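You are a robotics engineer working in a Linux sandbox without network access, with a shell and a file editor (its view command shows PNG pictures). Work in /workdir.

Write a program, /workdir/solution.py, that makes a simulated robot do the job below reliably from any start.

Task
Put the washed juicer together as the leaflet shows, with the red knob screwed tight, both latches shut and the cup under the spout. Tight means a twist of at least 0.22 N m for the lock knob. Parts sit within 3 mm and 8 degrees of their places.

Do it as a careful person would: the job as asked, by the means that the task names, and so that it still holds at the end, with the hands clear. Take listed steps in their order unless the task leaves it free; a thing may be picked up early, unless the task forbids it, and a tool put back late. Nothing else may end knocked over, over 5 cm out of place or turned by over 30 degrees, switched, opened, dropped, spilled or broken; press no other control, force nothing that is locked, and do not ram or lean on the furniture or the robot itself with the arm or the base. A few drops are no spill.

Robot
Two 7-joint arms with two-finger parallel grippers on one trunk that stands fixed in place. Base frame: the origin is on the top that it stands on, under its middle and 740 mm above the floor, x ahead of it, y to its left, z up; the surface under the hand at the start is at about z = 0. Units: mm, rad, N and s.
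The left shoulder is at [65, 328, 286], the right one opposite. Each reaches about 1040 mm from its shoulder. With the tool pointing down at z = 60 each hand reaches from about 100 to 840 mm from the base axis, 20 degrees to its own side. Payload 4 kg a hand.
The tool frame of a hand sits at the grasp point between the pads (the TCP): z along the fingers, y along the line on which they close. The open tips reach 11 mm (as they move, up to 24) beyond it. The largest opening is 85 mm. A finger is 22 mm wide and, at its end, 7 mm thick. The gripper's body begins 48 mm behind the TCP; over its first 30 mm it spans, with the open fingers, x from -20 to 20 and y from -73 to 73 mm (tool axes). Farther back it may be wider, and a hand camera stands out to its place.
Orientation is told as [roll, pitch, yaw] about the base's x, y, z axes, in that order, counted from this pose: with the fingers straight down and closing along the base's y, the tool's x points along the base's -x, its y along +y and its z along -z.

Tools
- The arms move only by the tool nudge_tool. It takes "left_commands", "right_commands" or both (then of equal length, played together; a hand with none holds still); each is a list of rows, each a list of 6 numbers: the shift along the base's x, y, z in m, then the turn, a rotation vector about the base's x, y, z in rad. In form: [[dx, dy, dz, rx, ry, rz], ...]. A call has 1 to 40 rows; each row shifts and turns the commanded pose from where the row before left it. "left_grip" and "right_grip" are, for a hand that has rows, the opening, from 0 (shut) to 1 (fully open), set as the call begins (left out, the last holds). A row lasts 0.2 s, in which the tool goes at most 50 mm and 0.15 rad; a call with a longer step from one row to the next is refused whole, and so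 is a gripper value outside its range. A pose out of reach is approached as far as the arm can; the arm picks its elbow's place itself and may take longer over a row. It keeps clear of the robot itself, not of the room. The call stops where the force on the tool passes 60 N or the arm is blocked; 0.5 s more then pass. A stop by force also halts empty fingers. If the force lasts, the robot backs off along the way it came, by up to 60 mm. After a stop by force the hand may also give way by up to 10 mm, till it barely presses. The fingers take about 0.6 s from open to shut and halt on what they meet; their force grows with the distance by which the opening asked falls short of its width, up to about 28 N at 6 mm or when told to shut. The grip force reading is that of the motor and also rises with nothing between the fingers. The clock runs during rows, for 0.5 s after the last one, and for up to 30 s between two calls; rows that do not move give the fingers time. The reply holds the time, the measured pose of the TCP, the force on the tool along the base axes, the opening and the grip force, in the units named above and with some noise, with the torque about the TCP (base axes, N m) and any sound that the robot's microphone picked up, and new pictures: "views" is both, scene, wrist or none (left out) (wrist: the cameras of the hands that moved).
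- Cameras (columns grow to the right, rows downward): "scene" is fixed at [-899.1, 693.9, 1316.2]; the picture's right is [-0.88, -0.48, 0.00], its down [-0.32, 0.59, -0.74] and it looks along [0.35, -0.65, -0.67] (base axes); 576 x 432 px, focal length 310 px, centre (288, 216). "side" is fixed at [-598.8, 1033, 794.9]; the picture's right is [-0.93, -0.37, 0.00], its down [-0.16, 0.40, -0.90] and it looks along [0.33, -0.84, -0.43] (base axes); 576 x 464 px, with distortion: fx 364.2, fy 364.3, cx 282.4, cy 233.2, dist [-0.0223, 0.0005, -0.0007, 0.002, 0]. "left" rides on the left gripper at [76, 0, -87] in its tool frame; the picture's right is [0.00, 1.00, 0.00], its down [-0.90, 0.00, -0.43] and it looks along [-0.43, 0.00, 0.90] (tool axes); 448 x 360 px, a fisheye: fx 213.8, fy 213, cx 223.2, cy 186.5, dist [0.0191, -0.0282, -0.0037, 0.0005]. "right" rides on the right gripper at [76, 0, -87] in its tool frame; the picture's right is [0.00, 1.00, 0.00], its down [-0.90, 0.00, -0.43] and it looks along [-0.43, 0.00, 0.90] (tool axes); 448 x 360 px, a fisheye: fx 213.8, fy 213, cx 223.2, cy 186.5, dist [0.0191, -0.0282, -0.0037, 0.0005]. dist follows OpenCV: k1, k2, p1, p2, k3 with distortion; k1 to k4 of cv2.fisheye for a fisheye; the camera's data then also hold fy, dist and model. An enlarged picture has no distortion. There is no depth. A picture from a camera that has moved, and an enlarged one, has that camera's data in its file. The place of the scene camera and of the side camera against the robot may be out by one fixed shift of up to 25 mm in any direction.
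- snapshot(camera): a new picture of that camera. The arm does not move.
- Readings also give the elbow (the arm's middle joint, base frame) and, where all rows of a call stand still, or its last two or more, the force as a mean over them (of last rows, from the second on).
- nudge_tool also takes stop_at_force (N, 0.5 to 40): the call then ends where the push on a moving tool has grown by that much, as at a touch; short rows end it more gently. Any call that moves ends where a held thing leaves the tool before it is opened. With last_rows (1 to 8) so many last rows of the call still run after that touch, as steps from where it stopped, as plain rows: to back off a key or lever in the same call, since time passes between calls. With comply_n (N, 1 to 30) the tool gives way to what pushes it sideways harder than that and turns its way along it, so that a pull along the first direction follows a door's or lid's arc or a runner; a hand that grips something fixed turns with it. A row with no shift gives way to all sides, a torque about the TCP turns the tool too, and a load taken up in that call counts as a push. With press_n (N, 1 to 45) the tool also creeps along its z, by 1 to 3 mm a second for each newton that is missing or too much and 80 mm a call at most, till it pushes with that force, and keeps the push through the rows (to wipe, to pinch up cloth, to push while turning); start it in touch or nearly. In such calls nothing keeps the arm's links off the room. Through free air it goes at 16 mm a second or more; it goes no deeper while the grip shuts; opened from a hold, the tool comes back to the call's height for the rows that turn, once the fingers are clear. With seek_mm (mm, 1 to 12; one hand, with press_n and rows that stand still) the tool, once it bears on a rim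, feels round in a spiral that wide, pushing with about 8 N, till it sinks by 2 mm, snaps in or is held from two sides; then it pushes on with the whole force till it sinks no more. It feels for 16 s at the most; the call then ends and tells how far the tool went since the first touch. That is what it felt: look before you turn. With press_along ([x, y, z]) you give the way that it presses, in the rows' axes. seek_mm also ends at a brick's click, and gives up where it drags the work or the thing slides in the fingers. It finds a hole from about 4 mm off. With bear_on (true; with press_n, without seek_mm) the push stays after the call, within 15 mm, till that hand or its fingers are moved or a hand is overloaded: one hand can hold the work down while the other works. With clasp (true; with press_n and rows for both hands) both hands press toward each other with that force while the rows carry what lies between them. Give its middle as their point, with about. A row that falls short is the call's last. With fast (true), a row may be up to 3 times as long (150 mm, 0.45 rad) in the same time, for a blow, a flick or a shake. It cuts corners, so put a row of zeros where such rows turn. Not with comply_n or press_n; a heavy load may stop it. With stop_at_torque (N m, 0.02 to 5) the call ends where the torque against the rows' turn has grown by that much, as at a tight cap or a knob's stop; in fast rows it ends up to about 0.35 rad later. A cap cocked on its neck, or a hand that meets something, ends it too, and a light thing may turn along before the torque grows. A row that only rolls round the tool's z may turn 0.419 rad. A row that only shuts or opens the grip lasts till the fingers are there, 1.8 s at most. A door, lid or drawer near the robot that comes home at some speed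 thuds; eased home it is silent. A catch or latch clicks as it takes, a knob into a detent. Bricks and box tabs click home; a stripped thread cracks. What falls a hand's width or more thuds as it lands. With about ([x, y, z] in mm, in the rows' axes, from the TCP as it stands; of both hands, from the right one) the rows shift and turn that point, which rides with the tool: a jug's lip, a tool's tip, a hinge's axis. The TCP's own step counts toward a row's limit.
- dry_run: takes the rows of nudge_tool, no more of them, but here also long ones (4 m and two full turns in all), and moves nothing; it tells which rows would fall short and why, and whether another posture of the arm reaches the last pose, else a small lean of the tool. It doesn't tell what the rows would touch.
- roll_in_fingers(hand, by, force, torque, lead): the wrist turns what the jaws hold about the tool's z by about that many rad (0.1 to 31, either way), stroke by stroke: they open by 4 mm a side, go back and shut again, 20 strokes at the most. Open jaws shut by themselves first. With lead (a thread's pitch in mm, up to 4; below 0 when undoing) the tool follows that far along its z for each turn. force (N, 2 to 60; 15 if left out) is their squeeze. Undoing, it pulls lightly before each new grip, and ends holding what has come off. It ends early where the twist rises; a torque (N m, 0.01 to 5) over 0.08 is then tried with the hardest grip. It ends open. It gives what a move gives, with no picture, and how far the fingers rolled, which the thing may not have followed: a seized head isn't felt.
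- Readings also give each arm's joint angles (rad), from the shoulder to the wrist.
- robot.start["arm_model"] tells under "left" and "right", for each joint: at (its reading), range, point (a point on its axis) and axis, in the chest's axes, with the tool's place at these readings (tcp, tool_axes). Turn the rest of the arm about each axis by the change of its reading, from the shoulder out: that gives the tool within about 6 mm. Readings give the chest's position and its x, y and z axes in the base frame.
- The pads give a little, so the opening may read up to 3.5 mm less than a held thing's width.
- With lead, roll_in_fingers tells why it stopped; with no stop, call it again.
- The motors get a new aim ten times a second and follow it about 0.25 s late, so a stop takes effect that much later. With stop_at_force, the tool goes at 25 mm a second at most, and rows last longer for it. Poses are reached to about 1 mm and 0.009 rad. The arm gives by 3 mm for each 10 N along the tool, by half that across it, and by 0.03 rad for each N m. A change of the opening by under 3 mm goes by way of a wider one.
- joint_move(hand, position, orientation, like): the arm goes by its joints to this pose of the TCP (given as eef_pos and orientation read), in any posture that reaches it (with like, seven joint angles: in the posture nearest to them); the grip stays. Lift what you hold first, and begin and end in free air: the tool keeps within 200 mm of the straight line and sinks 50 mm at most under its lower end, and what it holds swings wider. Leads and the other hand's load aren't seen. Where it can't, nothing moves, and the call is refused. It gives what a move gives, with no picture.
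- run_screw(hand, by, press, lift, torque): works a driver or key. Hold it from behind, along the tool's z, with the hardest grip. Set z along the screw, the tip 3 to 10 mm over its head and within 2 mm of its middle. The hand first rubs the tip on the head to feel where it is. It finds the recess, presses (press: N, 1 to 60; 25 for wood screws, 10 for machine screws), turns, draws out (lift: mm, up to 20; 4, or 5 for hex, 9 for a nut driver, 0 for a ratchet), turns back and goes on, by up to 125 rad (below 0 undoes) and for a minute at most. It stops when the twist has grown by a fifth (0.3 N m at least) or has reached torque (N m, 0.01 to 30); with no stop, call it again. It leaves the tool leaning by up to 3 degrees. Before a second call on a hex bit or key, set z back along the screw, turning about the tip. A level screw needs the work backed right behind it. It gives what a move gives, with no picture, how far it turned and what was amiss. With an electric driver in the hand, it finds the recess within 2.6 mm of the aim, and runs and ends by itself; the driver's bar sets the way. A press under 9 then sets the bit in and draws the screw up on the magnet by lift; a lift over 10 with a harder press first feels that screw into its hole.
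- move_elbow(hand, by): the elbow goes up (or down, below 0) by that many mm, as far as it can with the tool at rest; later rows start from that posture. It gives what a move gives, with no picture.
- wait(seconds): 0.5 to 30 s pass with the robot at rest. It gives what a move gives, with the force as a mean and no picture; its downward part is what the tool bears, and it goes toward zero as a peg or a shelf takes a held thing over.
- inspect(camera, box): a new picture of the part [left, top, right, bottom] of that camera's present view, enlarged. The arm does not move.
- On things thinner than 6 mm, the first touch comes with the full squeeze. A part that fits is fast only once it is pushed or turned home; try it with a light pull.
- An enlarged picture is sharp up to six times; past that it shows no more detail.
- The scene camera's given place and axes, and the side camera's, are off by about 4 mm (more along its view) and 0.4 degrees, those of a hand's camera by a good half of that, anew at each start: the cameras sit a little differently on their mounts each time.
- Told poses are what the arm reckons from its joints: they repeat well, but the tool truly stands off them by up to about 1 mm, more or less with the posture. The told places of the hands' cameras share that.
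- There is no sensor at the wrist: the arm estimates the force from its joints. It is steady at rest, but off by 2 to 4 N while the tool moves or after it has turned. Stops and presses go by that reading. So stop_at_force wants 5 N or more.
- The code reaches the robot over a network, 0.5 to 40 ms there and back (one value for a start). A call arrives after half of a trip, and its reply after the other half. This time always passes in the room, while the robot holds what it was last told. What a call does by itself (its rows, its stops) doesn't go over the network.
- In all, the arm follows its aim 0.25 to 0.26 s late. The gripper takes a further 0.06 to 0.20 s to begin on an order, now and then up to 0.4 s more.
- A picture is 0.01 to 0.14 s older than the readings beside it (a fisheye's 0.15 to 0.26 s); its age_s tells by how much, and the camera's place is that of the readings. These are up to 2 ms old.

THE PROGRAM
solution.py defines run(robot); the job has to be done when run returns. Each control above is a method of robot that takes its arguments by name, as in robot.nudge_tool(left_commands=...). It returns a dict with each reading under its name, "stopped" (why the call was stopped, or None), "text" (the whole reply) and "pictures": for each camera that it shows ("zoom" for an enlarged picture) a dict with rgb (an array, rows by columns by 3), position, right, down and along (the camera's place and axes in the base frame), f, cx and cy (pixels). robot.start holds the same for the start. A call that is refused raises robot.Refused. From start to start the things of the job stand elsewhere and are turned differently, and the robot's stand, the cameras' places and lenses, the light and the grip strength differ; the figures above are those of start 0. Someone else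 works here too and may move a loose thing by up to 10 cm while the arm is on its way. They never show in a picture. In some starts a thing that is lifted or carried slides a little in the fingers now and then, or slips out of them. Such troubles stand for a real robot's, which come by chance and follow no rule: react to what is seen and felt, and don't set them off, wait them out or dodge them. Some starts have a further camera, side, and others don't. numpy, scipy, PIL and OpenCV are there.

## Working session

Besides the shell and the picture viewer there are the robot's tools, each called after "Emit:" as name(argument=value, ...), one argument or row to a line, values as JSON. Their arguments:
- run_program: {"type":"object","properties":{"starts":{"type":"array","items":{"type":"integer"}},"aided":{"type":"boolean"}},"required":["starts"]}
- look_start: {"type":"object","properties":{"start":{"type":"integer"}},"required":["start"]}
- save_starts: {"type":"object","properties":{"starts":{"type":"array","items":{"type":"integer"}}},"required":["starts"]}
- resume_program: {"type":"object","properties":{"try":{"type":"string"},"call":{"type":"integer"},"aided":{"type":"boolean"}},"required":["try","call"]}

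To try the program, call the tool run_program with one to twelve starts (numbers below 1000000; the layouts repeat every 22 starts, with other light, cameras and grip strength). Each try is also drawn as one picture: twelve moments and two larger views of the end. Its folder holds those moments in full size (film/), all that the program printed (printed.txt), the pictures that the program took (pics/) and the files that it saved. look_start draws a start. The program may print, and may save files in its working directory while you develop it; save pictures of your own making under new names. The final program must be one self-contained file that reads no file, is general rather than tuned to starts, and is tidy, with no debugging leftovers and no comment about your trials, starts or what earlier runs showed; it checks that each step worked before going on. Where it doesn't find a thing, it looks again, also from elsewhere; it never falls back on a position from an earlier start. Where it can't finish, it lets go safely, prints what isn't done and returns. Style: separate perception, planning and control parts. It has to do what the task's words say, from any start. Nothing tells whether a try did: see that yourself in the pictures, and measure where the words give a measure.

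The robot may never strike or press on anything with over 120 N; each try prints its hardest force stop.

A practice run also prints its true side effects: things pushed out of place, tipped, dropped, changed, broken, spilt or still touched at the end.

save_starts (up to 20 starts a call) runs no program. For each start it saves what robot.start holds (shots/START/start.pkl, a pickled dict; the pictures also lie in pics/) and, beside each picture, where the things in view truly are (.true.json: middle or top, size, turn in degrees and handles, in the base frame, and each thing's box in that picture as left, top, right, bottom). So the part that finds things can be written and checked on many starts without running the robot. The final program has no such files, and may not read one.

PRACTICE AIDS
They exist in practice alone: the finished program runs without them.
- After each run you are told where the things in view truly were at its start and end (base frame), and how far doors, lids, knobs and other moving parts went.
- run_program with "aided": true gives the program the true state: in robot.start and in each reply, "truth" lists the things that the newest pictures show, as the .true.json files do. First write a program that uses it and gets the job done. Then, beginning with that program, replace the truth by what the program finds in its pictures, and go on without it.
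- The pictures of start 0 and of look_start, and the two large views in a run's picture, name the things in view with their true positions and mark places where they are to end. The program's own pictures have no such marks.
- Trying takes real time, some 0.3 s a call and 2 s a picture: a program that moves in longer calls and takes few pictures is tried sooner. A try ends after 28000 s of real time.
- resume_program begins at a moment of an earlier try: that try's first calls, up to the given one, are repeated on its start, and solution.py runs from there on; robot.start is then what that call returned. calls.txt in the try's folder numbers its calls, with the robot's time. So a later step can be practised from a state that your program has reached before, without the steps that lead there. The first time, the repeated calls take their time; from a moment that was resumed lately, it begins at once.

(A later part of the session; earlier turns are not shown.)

Emit:
run_program(
  starts=[22,36,43,35,30,32,40,33,23,25],
  aided=true,
)

```text
start 22: the program ran to its end; ended at 427 s after 252 calls; force stops 0; side effects: jw sieve is still touched; picture: runs/015_start22/film.png
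truly, at the start (base frame, mm): juicer motor unit middle [361.0, -184.0, 72.0], turned -89.0 degrees; pulp drawer middle [43.0, -518.0, 39.0], turned 139.0 degrees; juice bowl middle [404.0, -468.0, 23.0], turned -166.0 degrees; seal collar middle [138.0, 223.0, 8.0], turned -45.0 degrees; drive coupling middle [207.0, -19.0, 8.0], turned 67.0 degrees; mesh basket middle [594.0, -23.0, 19.0], turned 125.0 degrees; juicer cover middle [479.0, 240.0, 40.0], turned -73.0 degrees; feed dish middle [334.0, 30.0, 15.0], turned -94.0 degrees; food pusher middle [274.0, 183.0, 43.0], turned -34.0 degrees; spout tip middle [122.0, 119.0, 13.0], turned -122.0 degrees; tasting cup middle [174.0, -304.0, 40.0], turned -82.0 degrees; lock knob middle [509.0, -174.0, 11.0], turned -86.0 degrees; left lid latch middle [328.0, -40.0, 106.0], turned to 30.0 degrees (shut 0.0, open 30.0); right lid latch middle [331.0, -273.0, 106.0], turned to 30.0 degrees (shut 0.0, open 30.0); cane trough middle [500.0, 450.0, 12.0], turned -90.0 degrees; cane trough middle [395.0, 450.0, 12.0], turned -90.0 degrees
truly, at the end (base frame, mm): juicer motor unit middle [361.0, -184.0, 72.0], turned -89.0 degrees; pulp drawer middle [271.0, -157.0, 49.0], turned -89.0 degrees; juice bowl middle [357.0, -174.0, 118.0], turned -89.0 degrees; seal collar middle [397.0, -155.0, 106.0], turned -96.0 degrees; drive coupling middle [397.0, -155.0, 122.0], turned 31.0 degrees; mesh basket middle [507.0, 27.0, 45.0], turned 95.0 degrees; juicer cover middle [479.0, 240.0, 40.0], turned -73.0 degrees; feed dish middle [334.0, 30.0, 15.0], turned -94.0 degrees; food pusher middle [274.0, 183.0, 43.0], turned -34.0 degrees; spout tip middle [399.0, -256.0, 114.0], turned -90.0 degrees; tasting cup middle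 [398.0, -262.0, 48.0], turned -36.0 degrees; lock knob middle [509.0, -174.0, 11.0], turned -86.0 degrees; left lid latch middle [328.0, -40.0, 106.0], turned to 30.0 degrees (shut 0.0, open 30.0); right lid latch middle [331.0, -273.0, 106.0], turned to 30.0 degrees (shut 0.0, open 30.0); thumb nut middle [195.0, 653.0, 8.0], turned -90.0 degrees; bridge bar middle [195.0, 743.0, 8.0], turned 0.0 degrees
truly, parts that move: left lid latch turns from 0 (shut) to 30 (open) degrees: 30 at the start, 30 to 30 on the way, 30 at the end; right lid latch turns from 0 (shut) to 30 (open) degrees: 30 at the start, 30 to 30 on the way, 30 at the end
Trying again: the basket cannot be made out in the fingers.
Trying again: the basket cannot be made out in the fingers.
Trying again: the basket cannot be made out in the fingers.
Trying again: the basket cannot be made out in the fingers.
Trying again: the basket cannot be made out in the fingers.
Trying again: the basket cannot be made out in the fingers.
Trying again: the basket cannot be made out in the fingers.
Trying again: the basket cannot be made out in the fingers.
Giving up, too many tries failed. Not done: fit the basket; fit the lock knob; fit the cover; shut the latch by the spout; shut the latch opposite the spout; fit the feed dish; fit the pusher.
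The right hand could not withdraw: the basket cannot be made out in the fingers.
clock 427 real 897 cpu 119 mem 286

start 36: the program ran to its end; ended at 855 s after 425 calls; force stops 0; side effects: none; picture: runs/015_start36/film.png
truly, at the start (base frame, mm): juicer motor unit middle [379.0, -217.0, 72.0], turned -89.0 degrees; pulp drawer middle [83.0, -533.0, 39.0], turned 57.0 degrees; juice bowl middle [350.0, -475.0, 23.0], turned -87.0 degrees; seal collar middle [122.0, 121.0, 8.0], turned -79.0 degrees; drive coupling middle [90.0, -56.0, 8.0], turned 88.0 degrees; mesh basket middle [584.0, -4.0, 19.0], turned -108.0 degrees; juicer cover middle [401.0, 208.0, 40.0], turned -73.0 degrees; feed dish middle [359.0, 4.0, 15.0], turned -94.0 degrees; food pusher middle [217.0, 287.0, 43.0], turned 88.0 degrees; spout tip middle [248.0, 71.0, 13.0], turned 1.0 degrees; tasting cup middle [195.0, -140.0, 40.0], turned -83.0 degrees; lock knob middle [212.0, -347.0, 11.0], turned -69.0 degrees; left lid latch middle [345.0, -73.0, 106.0], turned to 30.0 degrees (shut 0.0, open 30.0); right lid latch middle [349.0, -306.0, 106.0], turned to 30.0 degrees (shut 0.0, open 30.0); juicer leaflet middle [647.0, -327.0, 133.0], turned -90.0 degrees; crank middle [249.0, 394.0, 13.0], turned -90.0 degrees
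truly, at the end (base frame, mm): juicer motor unit middle [379.0, -217.0, 72.0], turned -89.0 degrees; pulp drawer middle [289.0, -192.0, 49.0], turned -89.0 degrees; juice bowl middle [375.0, -208.0, 118.0], turned -89.0 degrees; seal collar middle [416.0, -189.0, 106.0], turned -168.0 degrees; drive coupling middle [415.0, -189.0, 122.0], turned 151.0 degrees; mesh basket middle [416.0, -189.0, 137.0], turned -149.0 degrees; juicer cover middle [375.0, -190.0, 174.0], turned -88.0 degrees; feed dish middle [415.0, -188.0, 213.0], turned -48.0 degrees; food pusher middle [415.0, -189.0, 205.0], turned 29.0 degrees; spout tip middle [417.0, -290.0, 114.0], turned -89.0 degrees; tasting cup middle [418.0, -295.0, 48.0], turned -71.0 degrees; lock knob middle [415.0, -189.0, 141.0], turned -67.0 degrees; thumb nut middle [195.0, 653.0, 8.0], turned -90.0 degrees; bridge bar middle [195.0, 743.0, 8.0], turned 0.0 degrees; thumb nut middle [195.0, 597.0, 8.0], turned -90.0 degrees; thumb nut middle [195.0, 541.0, 8.0], turned -90.0 degrees
truly, parts that move: left lid latch turns from 0 (shut) to 30 (open) degrees: 30 at the start, -0 to 30 on the way, 0 at the end; right lid latch turns from 0 (shut) to 30 (open) degrees: 30 at the start, 0 to 30 on the way, 0 at the end
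Trying again: the right hand falls short of its aim.
Trying again: the cup slipped out of the fingers.
clock 855 real 1628 cpu 162 mem 286

start 43: the program ran to its end; ended at 206 s after 121 calls; force stops 0; side effects: none; picture: runs/015_start43/film.png
truly, at the start (base frame, mm): juicer motor unit middle [395.0, -686.0, 72.0], turned -98.0 degrees; pulp drawer middle [129.0, -1021.0, 39.0], turned -160.0 degrees; juice bowl middle [422.0, -965.0, 23.0], turned -90.0 degrees; seal collar middle [193.0, -389.0, 8.0], turned 69.0 degrees; drive coupling middle [210.0, -558.0, 8.0], turned 83.0 degrees; mesh basket middle [391.0, -466.0, 19.0], turned -7.0 degrees; juicer cover middle [399.0, -289.0, 40.0], turned -79.0 degrees; feed dish middle [167.0, -702.0, 15.0], turned 44.0 degrees; food pusher middle [84.0, -514.0, 43.0], turned 85.0 degrees; spout tip middle [177.0, -321.0, 13.0], turned -16.0 degrees; tasting cup middle [233.0, -887.0, 40.0], turned -147.0 degrees; lock knob middle [154.0, -820.0, 11.0], turned -149.0 degrees; left lid latch middle [383.0, -539.0, 106.0], turned to 30.0 degrees (shut 0.0, open 30.0); right lid latch middle [352.0, -770.0, 106.0], turned to 30.0 degrees (shut 0.0, open 30.0); cane mill leaflet middle [647.0, 100.0, 133.0], turned -90.0 degrees; cane trough middle [500.0, -50.0, 12.0], turned -90.0 degrees
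truly, at the end (base frame, mm): juicer motor unit middle [395.0, -686.0, 72.0], turned -98.0 degrees; pulp drawer middle [311.0, -646.0, 49.0], turned -98.0 degrees; juice bowl middle [422.0, -965.0, 23.0], turned -90.0 degrees; seal collar middle [193.0, -389.0, 8.0], turned 69.0 degrees; drive coupling middle [210.0, -558.0, 8.0], turned 83.0 degrees; mesh basket middle [391.0, -466.0, 19.0], turned -7.0 degrees; juicer cover middle [399.0, -289.0, 40.0], turned -79.0 degrees; feed dish middle [167.0, -702.0, 15.0], turned 44.0 degrees; food pusher middle [84.0, -514.0, 43.0], turned 85.0 degrees; spout tip middle [177.0, -321.0, 13.0], turned -16.0 degrees; tasting cup middle [233.0, -888.0, 40.0], turned -146.0 degrees; lock knob middle [154.0, -820.0, 11.0], turned -149.0 degrees; right lid latch middle [352.0, -770.0, 106.0], turned to 30.0 degrees (shut 0.0, open 30.0); left lid latch middle [383.0, -539.0, 106.0], turned to 30.0 degrees (shut 0.0, open 30.0); white bearing block middle [202.0, 675.0, 26.0], turned -90.0 degrees; black bearing block middle [202.0, 620.0, 18.0], turned -90.0 degrees
truly, parts that move: left lid latch turns from 0 (shut) to 30 (open) degrees: 30 at the start, 30 to 30 on the way, 30 at the end; right lid latch turns from 0 (shut) to 30 (open) degrees: 30 at the start, 30 to 30 on the way, 30 at the end
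Trying again: the pulp drawer is not where it was.
Trying again: the cup cannot be made out in the fingers.
Trying again: the cup cannot be made out in the fingers.
Trying again: the cup cannot be made out in the fingers.
Trying again: the cup cannot be made out in the fingers.
Trying again: the cup cannot be made out in the fingers.
Trying again: the cup cannot be made out in the fingers.
Trying again: the cup cannot be made out in the fingers.
Trying again: the cup cannot be made out in the fingers.
Giving up, too many tries failed. Not done: fit the cup; fit the bowl; fit the spout tip; fit the seal collar; fit the coupling; fit the basket; fit the lock knob; fit the cover; shut the latch by the spout; shut the latch opposite the spout; fit the feed dish; fit the pusher.
The right hand could not withdraw: the cup cannot be made out in the fingers.
clock 206 real 501 cpu 83 mem 284

start 35: the program ran to its end; ended at 603 s after 289 calls; force stops 0; side effects: none; picture: runs/015_start35/film.png
truly, at the start (base frame, mm): juicer motor unit middle [391.0, -125.0, 72.0], turned -5.0 degrees; pulp drawer middle [116.0, -442.0, 39.0], turned 103.0 degrees; juice bowl middle [415.0, -368.0, 23.0], turned -90.0 degrees; seal collar middle [237.0, 53.0, 8.0], turned -4.0 degrees; drive coupling middle [148.0, 383.0, 8.0], turned -179.0 degrees; mesh basket middle [605.0, 72.0, 19.0], turned -160.0 degrees; juicer cover middle [315.0, 332.0, 40.0], turned -93.0 degrees; feed dish middle [342.0, 106.0, 15.0], turned 91.0 degrees; food pusher middle [93.0, 124.0, 43.0], turned 167.0 degrees; spout tip middle [217.0, -193.0, 13.0], turned 52.0 degrees; tasting cup middle [52.0, -201.0, 40.0], turned 165.0 degrees; lock knob middle [221.0, -276.0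, 11.0], turned 35.0 degrees; right lid latch middle [477.0, -164.0, 106.0], turned to 30.0 degrees (shut 0.0, open 30.0); juicer leaflet middle [647.0, -250.0, 133.0], turned -90.0 degrees; left lid latch middle [245.0, -145.0, 106.0], turned to 30.0 degrees (shut 0.0, open 30.0)
truly, at the end (base frame, mm): juicer motor unit middle [391.0, -125.0, 72.0], turned -5.0 degrees; pulp drawer middle [355.0, -252.0, 48.0], turned -2.0 degrees; juice bowl middle [415.0, -368.0, 23.0], turned -90.0 degrees; seal collar middle [237.0, 53.0, 8.0], turned -4.0 degrees; drive coupling middle [148.0, 383.0, 8.0], turned -179.0 degrees; mesh basket middle [605.0, 72.0, 19.0], turned -160.0 degrees; juicer cover middle [315.0, 332.0, 40.0], turned -93.0 degrees; feed dish middle [342.0, 106.0, 15.0], turned 91.0 degrees; food pusher middle [93.0, 124.0, 43.0], turned 167.0 degrees; spout tip middle [217.0, -193.0, 13.0], turned 52.0 degrees; tasting cup middle [52.0, -201.0, 40.0], turned 165.0 degrees; lock knob middle [221.0, -276.0, 11.0], turned 35.0 degrees; thumb nut middle [195.0, 697.0, 8.0], turned -90.0 degrees; thumb nut middle [195.0, 641.0, 8.0], turned -90.0 degrees; thumb nut middle [195.0, 753.0, 8.0], turned -90.0 degrees; thumb nut middle [195.0, 585.0, 8.0], turned -90.0 degrees
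truly, parts that move: right lid latch turns from 0 (shut) to 30 (open) degrees: 30 at the start, 30 to 30 on the way, 30 at the end; left lid latch turns from 0 (shut) to 30 (open) degrees: 30 at the start, 30 to 30 on the way, 30 at the end
Trying again: the pulp drawer is not at its seat.
Trying again: the pulp drawer is not where it was.
Giving up, not found: pulp drawer. Not done: fit the pulp drawer; fit the cup; fit the bowl; fit the spout tip; fit the seal collar; fit the coupling; fit the basket; fit the lock knob; fit the cover; shut the latch by the spout; shut the latch opposite the spout; fit the feed dish; fit the pusher.
clock 603 real 945 cpu 152 mem 329

start 30: the program ran to its end; ended at 948 s after 460 calls; force stops 0; side effects: none; picture: runs/015_start30/film.png
truly, at the start (base frame, mm): juicer motor unit middle [375.0, -307.0, 72.0], turned -92.0 degrees; pulp drawer middle [229.0, -526.0, 39.0], turned 15.0 degrees; juice bowl middle [416.0, -632.0, 23.0], turned 166.0 degrees; seal collar middle [160.0, -271.0, 8.0], turned 144.0 degrees; drive coupling middle [364.0, -141.0, 8.0], turned 0.0 degrees; mesh basket middle [637.0, -108.0, 19.0], turned 176.0 degrees; juicer cover middle [416.0, 128.0, 40.0], turned -81.0 degrees; feed dish middle [380.0, -47.0, 15.0], turned 178.0 degrees; food pusher middle [173.0, -130.0, 43.0], turned 100.0 degrees; spout tip middle [277.0, -22.0, 13.0], turned 133.0 degrees; tasting cup middle [198.0, -391.0, 40.0], turned 11.0 degrees; lock knob middle [123.0, -469.0, 11.0], turned -73.0 degrees; right lid latch middle [340.0, -394.0, 106.0], turned to 30.0 degrees (shut 0.0, open 30.0); left lid latch middle [349.0, -161.0, 106.0], turned to 30.0 degrees (shut 0.0, open 30.0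); juicer leaflet middle [647.0, -450.0, 133.0], turned -90.0 degrees
truly, at the end (base frame, mm): juicer motor unit middle [375.0, -307.0, 72.0], turned -92.0 degrees; pulp drawer middle [287.0, -275.0, 49.0], turned -93.0 degrees; juice bowl middle [372.0, -297.0, 118.0], turned -92.0 degrees; seal collar middle [412.0, -280.0, 106.0], turned 171.0 degrees; drive coupling middle [412.0, -281.0, 122.0], turned -92.0 degrees; mesh basket middle [411.0, -281.0, 137.0], turned 148.0 degrees; juicer cover middle [373.0, -279.0, 174.0], turned -93.0 degrees; feed dish middle [413.0, -280.0, 213.0], turned 149.0 degrees; food pusher middle [412.0, -281.0, 205.0], turned 53.0 degrees; spout tip middle [409.0, -381.0, 114.0], turned -92.0 degrees; tasting cup middle [408.0, -388.0, 48.0], turned 122.0 degrees; lock knob middle [412.0, -281.0, 141.0], turned -14.0 degrees; bridge bar middle [195.0, 643.0, 8.0], turned 0.0 degrees; bridge bar middle [195.0, 765.0, 8.0], turned 0.0 degrees; black bearing block middle [202.0, 855.0, 18.0], turned -90.0 degrees; thumb nut middle [195.0, 553.0, 8.0], turned -90.0 degrees
truly, parts that move: right lid latch turns from 0 (shut) to 30 (open) degrees: 30 at the start, -0 to 30 on the way, 0 at the end; left lid latch turns from 0 (shut) to 30 (open) degrees: 30 at the start, -0 to 30 on the way, 0 at the end
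Trying again: the left hand finds no way.
clock 948 real 1825 cpu 177 mem 286

start 32: the program ran to its end; ended at 256 s after 143 calls; force stops 0; side effects: none; picture: runs/015_start32/film.png
truly, at the start (base frame, mm): juicer motor unit middle [344.0, -202.0, 72.0], turned -91.0 degrees; pulp drawer middle [96.0, -491.0, 39.0], turned -26.0 degrees; juice bowl middle [408.0, -581.0, 23.0], turned -86.0 degrees; seal collar middle [198.0, 190.0, 8.0], turned 179.0 degrees; drive coupling middle [152.0, -253.0, 8.0], turned -103.0 degrees; mesh basket middle [614.0, 38.0, 19.0], turned 7.0 degrees; juicer cover middle [433.0, 205.0, 40.0], turned -86.0 degrees; feed dish middle [274.0, 19.0, 15.0], turned -81.0 degrees; food pusher middle [13.0, 96.0, 43.0], turned 172.0 degrees; spout tip middle [161.0, -378.0, 13.0], turned -140.0 degrees; tasting cup middle [142.0, -88.0, 40.0], turned -131.0 degrees; lock knob middle [276.0, -394.0, 11.0], turned 44.0 degrees; juicer leaflet middle [650.0, -303.0, 133.0], turned -90.0 degrees; right lid latch middle [312.0, -290.0, 106.0], turned to 30.0 degrees (shut 0.0, open 30.0); left lid latch middle [314.0, -57.0, 106.0], turned to 30.0 degrees (shut 0.0, open 30.0)
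truly, at the end (base frame, mm): juicer motor unit middle [344.0, -202.0, 72.0], turned -91.0 degrees; pulp drawer middle [256.0, -174.0, 49.0], turned -90.0 degrees; juice bowl middle [408.0, -581.0, 23.0], turned -86.0 degrees; seal collar middle [198.0, 190.0, 8.0], turned 179.0 degrees; drive coupling middle [152.0, -253.0, 8.0], turned -103.0 degrees; mesh basket middle [614.0, 38.0, 19.0], turned 7.0 degrees; juicer cover middle [433.0, 205.0, 40.0], turned -86.0 degrees; feed dish middle [274.0, 19.0, 15.0], turned -81.0 degrees; food pusher middle [13.0, 96.0, 43.0], turned 172.0 degrees; spout tip middle [161.0, -378.0, 13.0], turned -140.0 degrees; tasting cup middle [142.0, -88.0, 40.0], turned -132.0 degrees; lock knob middle [276.0, -394.0, 11.0], turned 44.0 degrees; left lid latch middle [314.0, -57.0, 106.0], turned to 30.0 degrees (shut 0.0, open 30.0); right lid latch middle [312.0, -290.0, 106.0], turned to 30.0 degrees (shut 0.0, open 30.0); juicer leaflet middle [650.0, -303.0, 133.0], turned -90.0 degrees
truly, parts that move: right lid latch turns from 0 (shut) to 30 (open) degrees: 30 at the start, 30 to 30 on the way, 30 at the end; left lid latch turns from 0 (shut) to 30 (open) degrees: 30 at the start, 30 to 30 on the way, 30 at the end
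Trying again: the cup cannot be made out in the fingers.
Trying again: the cup cannot be made out in the fingers.
Trying again: the cup cannot be made out in the fingers.
Trying again: the cup cannot be made out in the fingers.
Trying again: the cup cannot be made out in the fingers.
Trying again: the cup cannot be made out in the fingers.
Trying again: the cup cannot be made out in the fingers.
Trying again: the cup cannot be made out in the fingers.
Giving up, too many tries failed. Not done: fit the cup; fit the bowl; fit the spout tip; fit the seal collar; fit the coupling; fit the basket; fit the lock knob; fit the cover; shut the latch by the spout; shut the latch opposite the spout; fit the feed dish; fit the pusher.
The left hand could not withdraw: the cup cannot be made out in the fingers.
clock 256 real 551 cpu 89 mem 286

start 40: the program ran to its end; ended at 405 s after 187 calls; force stops 0; side effects: none; picture: runs/015_start40/film.png
truly, at the start (base frame, mm): juicer motor unit middle [328.0, -277.0, 72.0], turned -172.0 degrees; pulp drawer middle [215.0, -501.0, 39.0], turned -15.0 degrees; juice bowl middle [384.0, -549.0, 23.0], turned 174.0 degrees; seal collar middle [243.0, 107.0, 8.0], turned -142.0 degrees; drive coupling middle [146.0, -148.0, 8.0], turned 8.0 degrees; mesh basket middle [438.0, -55.0, 19.0], turned 150.0 degrees; juicer cover middle [420.0, 185.0, 40.0], turned -94.0 degrees; feed dish middle [202.0, -34.0, 15.0], turned -110.0 degrees; food pusher middle [243.0, 222.0, 43.0], turned 158.0 degrees; spout tip middle [105.0, 85.0, 13.0], turned 94.0 degrees; tasting cup middle [103.0, -234.0, 40.0], turned -176.0 degrees; lock knob middle [81.0, -43.0, 11.0], turned -68.0 degrees; left lid latch middle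 [466.0, -225.0, 106.0], turned to 30.0 degrees (shut 0.0, open 30.0); right lid latch middle [235.0, -259.0, 106.0], turned to 30.0 degrees (shut 0.0, open 30.0); juicer leaflet middle [597.0, -400.0, 133.0], turned -90.0 degrees; cane trough middle [450.0, 400.0, 12.0], turned -90.0 degrees
truly, at the end (base frame, mm): juicer motor unit middle [328.0, -277.0, 72.0], turned -172.0 degrees; pulp drawer middle [324.0, -107.0, 37.0], turned -167.0 degrees; juice bowl middle [384.0, -549.0, 23.0], turned 174.0 degrees; seal collar middle [243.0, 107.0, 8.0], turned -142.0 degrees; drive coupling middle [146.0, -148.0, 8.0], turned 8.0 degrees; mesh basket middle [438.0, -55.0, 19.0], turned 150.0 degrees; juicer cover middle [420.0, 185.0, 40.0], turned -94.0 degrees; feed dish middle [202.0, -34.0, 15.0], turned -110.0 degrees; food pusher middle [243.0, 222.0, 43.0], turned 158.0 degrees; spout tip middle [105.0, 85.0, 13.0], turned 94.0 degrees; tasting cup middle [103.0, -234.0, 40.0], turned -176.0 degrees; lock knob middle [81.0, -43.0, 11.0], turned -68.0 degrees; bridge bar middle [145.0, 693.0, 8.0], turned 0.0 degrees; thumb nut middle [145.0, 603.0, 8.0], turned -90.0 degrees; thumb nut middle [145.0, 547.0, 8.0], turned -90.0 degrees; thumb nut middle [145.0, 491.0, 8.0], turned -90.0 degrees
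truly, parts that move: left lid latch turns from 0 (shut) to 30 (open) degrees: 30 at the start, 30 to 30 on the way, 30 at the end; right lid latch turns from 0 (shut) to 30 (open) degrees: 30 at the start, 30 to 30 on the way, 30 at the end
Trying again: the pulp drawer is not at its seat.
Giving up, not found: pulp drawer. Not done: fit the pulp drawer; fit the cup; fit the bowl; fit the spout tip; fit the seal collar; fit the coupling; fit the basket; fit the lock knob; fit the cover; shut the latch by the spout; shut the latch opposite the spout; fit the feed dish; fit the pusher.
clock 405 real 741 cpu 125 mem 313

start 33: the program ran to its end; ended at 990 s after 473 calls; force stops 0; side effects: none; picture: runs/015_start33/film.png
truly, at the start (base frame, mm): juicer motor unit middle [399.0, -206.0, 72.0], turned -10.0 degrees; pulp drawer middle [206.0, -452.0, 39.0], turned -48.0 degrees; juice bowl middle [402.0, -534.0, 23.0], turned 5.0 degrees; seal collar middle [234.0, 188.0, 8.0], turned 57.0 degrees; drive coupling middle [145.0, 292.0, 8.0], turned 14.0 degrees; mesh basket middle [492.0, 20.0, 19.0], turned -67.0 degrees; juicer cover middle [432.0, 210.0, 40.0], turned -94.0 degrees; feed dish middle [280.0, 0.0, 15.0], turned -90.0 degrees; food pusher middle [-13.0, 106.0, 43.0], turned -38.0 degrees; spout tip middle [114.0, 94.0, 13.0], turned -148.0 degrees; tasting cup middle [134.0, -182.0, 40.0], turned 21.0 degrees; lock knob middle [154.0, -67.0, 11.0], turned -162.0 degrees; right lid latch middle [481.0, -253.0, 106.0], turned to 30.0 degrees (shut 0.0, open 30.0); left lid latch middle [252.0, -211.0, 106.0], turned to 30.0 degrees (shut 0.0, open 30.0); juicer leaflet middle [648.0, -334.0, 133.0], turned -90.0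 degrees; cane trough middle [500.0, 450.0, 12.0], turned -90.0 degrees
truly, at the end (base frame, mm): juicer motor unit middle [399.0, -206.0, 72.0], turned -10.0 degrees; pulp drawer middle [356.0, -288.0, 49.0], turned -10.0 degrees; juice bowl middle [389.0, -207.0, 118.0], turned -10.0 degrees; seal collar middle [378.0, -164.0, 106.0], turned 19.0 degrees; drive coupling middle [379.0, -165.0, 122.0], turned 50.0 degrees; mesh basket middle [380.0, -165.0, 137.0], turned -70.0 degrees; juicer cover middle [371.0, -204.0, 174.0], turned -10.0 degrees; feed dish middle [378.0, -165.0, 213.0], turned -115.0 degrees; food pusher middle [183.0, 50.0, 28.0], turned -106.0 degrees; spout tip middle [478.0, -182.0, 114.0], turned -9.0 degrees; tasting cup middle [483.0, -184.0, 48.0], turned 145.0 degrees; lock knob middle [379.0, -165.0, 141.0], turned -155.0 degrees; thumb nut middle [195.0, 653.0, 8.0], turned -90.0 degrees; bridge bar middle [195.0, 743.0, 8.0], turned 0.0 degrees; thumb nut middle [195.0, 597.0, 8.0], turned -90.0 degrees; thumb nut middle [195.0, 541.0, 8.0], turned -90.0 degrees
truly, parts that move: right lid latch turns from 0 (shut) to 30 (open) degrees: 30 at the start, -0 to 30 on the way, 0 at the end; left lid latch turns from 0 (shut) to 30 (open) degrees: 30 at the start, -0 to 30 on the way, 0 at the end
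Trying again: the pusher slipped out of the fingers.
Giving up, not found: pusher. Not done: fit the pusher.
clock 990 real 1798 cpu 173 mem 319

start 23: the program ran to its end; ended at 1098 s after 496 calls; force stops 0; side effects: none; picture: runs/015_start23/film.png
truly, at the start (base frame, mm): juicer motor unit middle [357.0, -219.0, 72.0], turned 91.0 degrees; pulp drawer middle [-35.0, -448.0, 39.0], turned 18.0 degrees; juice bowl middle [362.0, -471.0, 23.0], turned -94.0 degrees; seal collar middle [183.0, 50.0, 8.0], turned -134.0 degrees; drive coupling middle [144.0, -153.0, 8.0], turned -87.0 degrees; mesh basket middle [516.0, -22.0, 19.0], turned 100.0 degrees; juicer cover middle [387.0, 194.0, 40.0], turned -91.0 degrees; feed dish middle [312.0, 34.0, 15.0], turned -97.0 degrees; food pusher middle [50.0, 214.0, 43.0], turned 162.0 degrees; spout tip middle [172.0, -44.0, 13.0], turned -26.0 degrees; tasting cup middle [155.0, -435.0, 40.0], turned -41.0 degrees; lock knob middle [79.0, -516.0, 11.0], turned 24.0 degrees; left lid latch middle [391.0, -363.0, 106.0], turned to 30.0 degrees (shut 0.0, open 30.0); right lid latch middle [387.0, -130.0, 106.0], turned to 30.0 degrees (shut 0.0, open 30.0); juicer leaflet middle [597.0, -400.0, 133.0], turned -90.0 degrees
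truly, at the end (base frame, mm): juicer motor unit middle [356.0, -220.0, 72.0], turned 91.0 degrees; pulp drawer middle [446.0, -248.0, 49.0], turned 91.0 degrees; juice bowl middle [360.0, -229.0, 118.0], turned 91.0 degrees; seal collar middle [320.0, -248.0, 106.0], turned -179.0 degrees; drive coupling middle [321.0, -248.0, 122.0], turned -29.0 degrees; mesh basket middle [321.0, -249.0, 137.0], turned 91.0 degrees; juicer cover middle [360.0, -247.0, 174.0], turned 91.0 degrees; feed dish middle [320.0, -248.0, 213.0], turned -141.0 degrees; food pusher middle [319.0, -248.0, 205.0], turned -177.0 degrees; spout tip middle [318.0, -147.0, 114.0], turned 91.0 degrees; tasting cup middle [319.0, -140.0, 48.0], turned 125.0 degrees; lock knob middle [320.0, -248.0, 141.0], turned 56.0 degrees; bridge bar middle [145.0, 693.0, 8.0], turned 0.0 degrees; thumb nut middle [145.0, 603.0, 8.0], turned -90.0 degrees; bridge bar middle [145.0, 815.0, 8.0], turned 0.0 degrees; thumb nut middle [145.0, 547.0, 8.0], turned -90.0 degrees
truly, parts that move: left lid latch turns from 0 (shut) to 30 (open) degrees: 30 at the start, -0 to 30 on the way, 0 at the end; right lid latch turns from 0 (shut) to 30 (open) degrees: 30 at the start, -0 to 30 on the way, 0 at the end
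Trying again: the pusher does not go in.
clock 1098 real 2623 cpu 206 mem 285

start 25: the program ran to its end; ended at 850 s after 408 calls; force stops 0; side effects: none; picture: runs/015_start25/film.png
truly, at the start (base frame, mm): juicer motor unit middle [410.0, -242.0, 72.0], turned 89.0 degrees; pulp drawer middle [69.0, -459.0, 39.0], turned 172.0 degrees; juice bowl middle [420.0, -633.0, 23.0], turned -179.0 degrees; seal collar middle [177.0, -114.0, 8.0], turned 124.0 degrees; drive coupling middle [308.0, 136.0, 8.0], turned 23.0 degrees; mesh basket middle [470.0, -55.0, 19.0], turned -90.0 degrees; juicer cover middle [492.0, 113.0, 40.0], turned 96.0 degrees; feed dish middle [325.0, -55.0, 15.0], turned -90.0 degrees; food pusher middle [143.0, 123.0, 43.0], turned -71.0 degrees; spout tip middle [119.0, 36.0, 13.0], turned -159.0 degrees; tasting cup middle [186.0, -513.0, 40.0], turned 43.0 degrees; lock knob middle [344.0, -440.0, 11.0], turned 128.0 degrees; left lid latch middle [439.0, -387.0, 106.0], turned to 30.0 degrees (shut 0.0, open 30.0); right lid latch middle [444.0, -154.0, 106.0], turned to 30.0 degrees (shut 0.0, open 30.0); cane trough middle [500.0, 350.0, 12.0], turned -90.0 degrees; cane trough middle [395.0, 350.0, 12.0], turned -90.0 degrees
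truly, at the end (base frame, mm): juicer motor unit middle [417.0, -249.0, 72.0], turned 84.0 degrees; pulp drawer middle [504.0, -288.0, 49.0], turned 83.0 degrees; juice bowl middle [419.0, -258.0, 118.0], turned 84.0 degrees; seal collar middle [378.0, -272.0, 106.0], turned 73.0 degrees; drive coupling middle [378.0, -273.0, 122.0], turned -36.0 degrees; mesh basket middle [378.0, -273.0, 137.0], turned -97.0 degrees; juicer cover middle [417.0, -276.0, 174.0], turned 84.0 degrees; feed dish middle [378.0, -272.0, 213.0], turned -126.0 degrees; food pusher middle [376.0, -271.0, 205.0], turned -133.0 degrees; spout tip middle [389.0, -172.0, 114.0], turned 84.0 degrees; tasting cup middle [390.0, -166.0, 48.0], turned 11.0 degrees; lock knob middle [378.0, -272.0, 141.0], turned 136.0 degrees; bridge bar middle [195.0, 643.0, 8.0], turned 0.0 degrees; bridge bar middle [195.0, 765.0, 8.0], turned 0.0 degrees; black bearing block middle [202.0, 855.0, 18.0], turned -90.0 degrees; thumb nut middle [195.0, 553.0, 8.0], turned -90.0 degrees
truly, parts that move: left lid latch turns from 0 (shut) to 30 (open) degrees: 30 at the start, -0 to 30 on the way, 0 at the end; right lid latch turns from 0 (shut) to 30 (open) degrees: 30 at the start, -0 to 30 on the way, 0 at the end
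clock 850 real 1770 cpu 159 mem 284
```

```bash
cd /workdir; ls; ls src tools; wc -l src/*.py
```

```text
pics
runs
shots
solution.py
src
start0
tools
view
src:
__pycache__
a_geometry.py
b_shapes.py
c_models.py
d_vision.py
e_search.py
f_planning.py
g_control.py
h_arms.py
i_looking.py
j_job.py

tools:
__pycache__
build.py
common.py
d1.py
d2.py
d3.py
d4.py
d5.py
d6.py
d7.py
d8.py
d9.py
dev.py
dims.py
ed.py
explore2.py
fits.py
hooks.py
layouts.py
mosaic.py
p1.py
p2.py
p3.py
protos.py
q.py
rect.py
s1.py
s2.py
s3.py
s4.py
sc.py
show.py
sv.py
tile.py
top.py
truth.py
x1.py
x2.py
   106 src/a_geometry.py
   153 src/b_shapes.py
   233 src/c_models.py
   224 src/d_vision.py
   228 src/e_search.py
   575 src/f_planning.py
   122 src/g_control.py
    72 src/h_arms.py
   227 src/i_looking.py
   270 src/j_job.py
  2210 total
```

```bash
cd /workdir; cat src/j_job.py
```

```text
from i_looking import *

# ======================================================================================
# Control, part 4: the job
# ======================================================================================

TRIES_PER_STEP = 8
TRIES_AT_SEAT = 4
SCREWING_CALLS = 6
THREAD_PITCH = 1.25
TIGHTENING_TORQUE = 0.32


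class Job:
    def __init__(self, robot):
        self.arms = Arms(robot)
        self.scene, self.lookout = self.arms.scene, Lookout(self.arms)
        self.barred = collections.defaultdict(set)

    def ready(self, name):
        """The hand, with the table to itself and its camera's seat known."""
        hand = self.arms.use(name)
        if not hand.calibrated:
            self.lookout.calibrate(hand)
        return hand

    # ---- taking and leaving

    def take(self, part, pick):
        """Picks the part up; tells whether it stood as the plan had it."""
        scene, lookout = self.scene, self.lookout
        hand, grasp = self.ready(pick.hand), part.grasps[pick.grasp]
        tool = scene.pose(part) @ grasp.tool
        self.arms.travel(hand, shift(*pick.lift) @ tool, pick.opening, [tool])
        lookout.look_round(hand, part)
        tool = lookout.sight(hand, part, 14) @ grasp.tool
        way_in = np.array([shift(*share * pick.lift) @ tool for share in (0.4, 0.2, 0.1, 0)])
        if gap(hand.tool, tool)[1] > 0.35 or scene.clearance(way_in, pick.opening, scene.cloud(tool[:3, 3], 300, part.name)).min() < 0.5:
            return False
        hand.go(way_in[0], within=1.5)
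        tool = lookout.sight(hand, part, 6) @ grasp.tool
        self.barred[part].add((pick.hand, pick.grasp))
        hand.go(shift(*0.4 * pick.lift) @ tool, within=1.0)
        self.seize(hand, part, grasp, tool)
        self.barred[part].discard((pick.hand, pick.grasp))
        hand.follow([shift(*pick.lift) @ tool], 18)
        lookout.sight_load(hand)
        return True

    def seize(self, hand, part, grasp, tool):
        """Brings the open fingers round the part and shuts them."""
        hand.go(tool, 5, 0.8, stop_at_force=10)
        hand.grip(grasp.width - part.squeeze)
        note("shut", hand.width, grasp.width)
        if abs(hand.width - grasp.width + 1.5) > 4:
            raise Mishap(f"the fingers missed the {part.name}")
        self.scene.take(part)
        hand.load = Load(part, inverse(grasp.tool), grasp)

    def let_go(self, hand, opening):
        if hand.load is not None:
            self.scene.put(hand.load.part, hand.tool @ hand.load.pose)
            hand.load = None
        hand.grip(opening)
        hand.follow([shift(z=25) @ hand.tool], 10)
        hand.follow([shift(z=45) @ hand.tool], 25)

    def carry(self, hand, place):
        """Takes the load to where its way into the place begins."""
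        tools = [hand.holding_at(shift(*offset) @ place.target) for offset in (*place.lead, (0, 0, 0))]
        self.arms.travel(hand, tools[0], onward=tools[1:])

    def set_down(self, hand, place):
        part = hand.load.part
        self.carry(hand, place)
        self.lookout.sight_load(hand)
        hand.go(hand.holding_at(shift(z=8) @ place.target), within=1.5)
        hand.follow([hand.holding_at(shift(z=-1.0) @ place.target)], 2, stop_at_force=7)
        self.let_go(hand, place.opening)
        self.scene.put(part, slid(place.target, self.scene.pose(part)))
        self.lookout.sight(hand, part, 8)

    # ---- fitting

    def aim(self, hand, place):
        """Lines the load up above its seat; gives the seat."""
        part = hand.load.part
        for _ in range(3):
            self.lookout.sight_load(hand)
            self.lookout.sight_seat(hand, part)
            seat = self.scene.nearest_seat(part, hand.tool @ hand.load.pose)
            above = hand.holding_at(shift(*place.lead[0]) @ seat)
            distance, angle = gap(hand.tool, above)
            note("aim", distance, angle)
            if distance < 4 and angle < 0.05:
                break
            hand.go(above, within=1.0)
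        return seat

    def push_in(self, hand, lead, seat, feeling):
        """Brings the load along the lead and presses it in; tells whether it went all the way."""
        part, tool = hand.load.part, hand.holding_at(seat)
        if len(lead) > 1:
            inward = -unit(lead[1] * (1, 1, 0))
            hand.go(shift(*lead[0]) @ tool, within=1.0)
            hand.go(shift(*lead[1]) @ tool, 5, stop_at_force=12)
            hand.follow([shift(*(inward * 2 + UP * lead[1, 2])) @ tool], 3, stop_at_force=10)
        else:
            inward = -UP
            hand.go(shift(z=part.mouth + 4) @ tool)
            hand.follow([shift(z=-2 if part.push else -0.7) @ tool], 2, stop_at_force=9)
        note("in", part, Finding(hand.tool @ hand.load.pose, 0, 0), hand.tool[:3, 3] - tool[:3, 3], hand.force, hand.stopped, hand.heard)

        def short():
            return (tool[:3, 3] - hand.tool[:3, 3]) @ inward

        if feeling and short() > 2.5:
            hand.press(inward, 9, seek_mm=4)
            note("sought", hand.tool[:3, 3] - tool[:3, 3], hand.force, hand.stopped, hand.heard)
        for _ in range(4 if part.push else 0):
            before = short()
            hand.press(inward, part.push)
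            note("pressed", part, Finding(hand.tool @ hand.load.pose, 0, 0), hand.tool[:3, 3] - tool[:3, 3], hand.force, hand.stopped, hand.heard)
            if before - short() < 0.5 or short() < -3:
                break
        return short() < 2.5

    def fit_in(self, hand, place):
        """Puts the load into its seat, and takes it out for another try where it is not home."""
        part, _, grasp = hand.load
        self.carry(hand, place)
        for attempt in range(TRIES_AT_SEAT):
            seat = self.aim(hand, place)
            if self.push_in(hand, place.lead, shift(z=part.thread) @ seat, attempt > 0):
                if part.thread:
                    self.screw(hand, seat)
                self.let_go(hand, place.opening)
                if self.lookout.is_home(hand, part):
                    self.scene.assembly.append(part.name)
                    return
                hand.go(shift(z=45) @ self.scene.pose(part) @ grasp.tool, within=1.0)
                self.seize(hand, part, grasp, self.scene.pose(part) @ grasp.tool)
                if part.thread:
                    self.unscrew(hand)
            self.pull_out(hand, place.lead, seat)
        raise Mishap(f"the {part.name} does not go in")

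    def pull_out(self, hand, lead, seat):
        tool = frame(hand.holding_at(seat)[:3, 3], hand.tool[:3, :3])
        if not hand.follow([shift(*offset) @ tool for offset in lead[::-1]], 8):
            raise Mishap(f"the {hand.load.part.name} is stuck")

    def screw(self, hand, seat):
        part, hand.load = hand.load.part, None
        self.scene.put(part, seat)
        for _ in range(SCREWING_CALLS):
            hand.roll(31, TIGHTENING_TORQUE, THREAD_PITCH)
            note("rolled", hand.stopped, hand.tool[:3, 3])
            if "twist" in hand.stopped:
                return
        raise Mishap(f"the {part.name} does not get tight")

    def unscrew(self, hand):
        for _ in range(SCREWING_CALLS):
            hand.roll(-31, 2 * TIGHTENING_TORQUE, -THREAD_PITCH)
            note("unrolled", hand.stopped, hand.tool[:3, 3], hand.width)
            if hand.width < hand.load.grasp.width + 2:
                return
        raise Mishap(f"the {hand.load.part.name} does not come off")

    # ---- the steps

    def assemble(self, part):
        """Takes one more move towards fitting the part; tells whether it is home."""
        plan = plan_step(self.scene, part, self.barred[part])
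        if plan is None:
            self.scene.clutter, self.barred[part] = self.scene.clutter[:0], set()
            raise Mishap(f"there is no way to handle the {part.name}")
        pick, place, home = plan
        note("plan", part.name, pick, part.grasps[pick.grasp].tool[:3, 2], part.grasps[pick.grasp].width, place.lead, place.opening, home)
        if self.take(part, pick):
            (self.fit_in if home else self.set_down)(self.arms.busy, place)
        return part.name in self.scene.assembly

    def shut_latch(self, side):
        """Pushes one latch home with the shut fingers; tells whether it took."""
        scene = self.scene
        plan = plan_latch(scene, side)
        if plan is None:
            raise Mishap("there is no way to reach the latch")
        hand, before = self.ready(plan[0]), scene.pose(MOTOR)
        self.arms.travel(hand, shift(z=60) @ before @ plan[1][0], 0, before @ plan[1][[0, -1]])
        self.lookout.sight_assembly(hand, apply(scene.pose(MOTOR), (0, 0, 180)), 70)
        tools = scene.pose(MOTOR) @ plan[1]
        hand.go(tools[0], 5, 1.0, stop_at_force=10)
        hand.follow(tools[1:], 3, stop_at_force=25)
        clicked = "click" in hand.heard
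        note("latch", side, (inverse(tools[-1]) @ hand.tool)[:3, 3], hand.force, hand.stopped, hand.heard)
        hand.follow([shift(*12 * side * scene.pose(MOTOR)[:3, 0]) @ hand.tool], 6)
        hand.follow([shift(z=60) @ hand.tool], 25)
        shut = self.lookout.is_shut(hand, side) or clicked
        if shut:
            scene.put_latch(side, 0.0)
        return shut

    def steps(self):
        """The leaflet's steps, each as its name and a call that tells whether it is done."""
        steps = [(f"fit the {part.name}", functools.partial(self.assemble, part)) for part in PARTS]
        latches = [(f"shut the latch {where}", functools.partial(self.shut_latch, side))
                   for side, where in ((1, "by the spout"), (-1, "opposite the spout"))]
        after_cover = PARTS.index(COVER) + 1
        return steps[:after_cover] + latches + steps[after_cover:]

    # ---- the whole

    def free_hand(self):
        """Stands what the busy hand holds on the table, or opens it and backs off."""
        hand = self.arms.busy
        if hand.load is not None:
            place = plan_set_down(self.scene, hand.name, hand.tool, hand.load.part, hand.load.pose, hand.load.grasp.width)
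            if place is not None:
                return self.set_down(hand, place)
            hand.follow([shift(z=-hand.tool[2, 3]) @ hand.tool], 5, stop_at_force=7)
        self.let_go(hand, hand.width + 10)

    def achieve(self, step):
        """Tries a step till it is done, and takes stock after each mishap."""
        trouble = None
        for _ in range(TRIES_PER_STEP):
            try:
                if trouble is not None:
                    self.free_hand()
                    self.lookout.survey(trouble)
                    trouble = None
                if step():
                    return
            except Mishap as mishap:
                note("MISHAP", mishap)
                print(f"Trying again: {mishap}.")
                trouble = self.arms.busy.tool[:3, 3]
        raise Lost("too many tries failed")

    def work(self):
        steps = self.steps()
        try:
            for hand in self.arms.hands.values():
                self.arms.park(hand)
            self.lookout.survey()
            while steps:
                self.achieve(steps[0][1])
                del steps[0]
        except (Lost, Mishap) as reason:
            note("GIVING UP", reason)
            print(f"Giving up, {reason}. Not done: {'; '.join(name for name, _ in steps)}.")
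        self.withdraw()

    def withdraw(self):
        """Leaves the hands empty and clear of the work."""
        hand = self.arms.busy
        try:
            if hand is not None and hand.load is not None:
                self.free_hand()
            if hand is not None:
                self.arms.park(hand)
        except Mishap as mishap:
            print(f"The {hand.name} hand could not withdraw: {mishap}.")


def run(robot):
    Job(robot).work()
```

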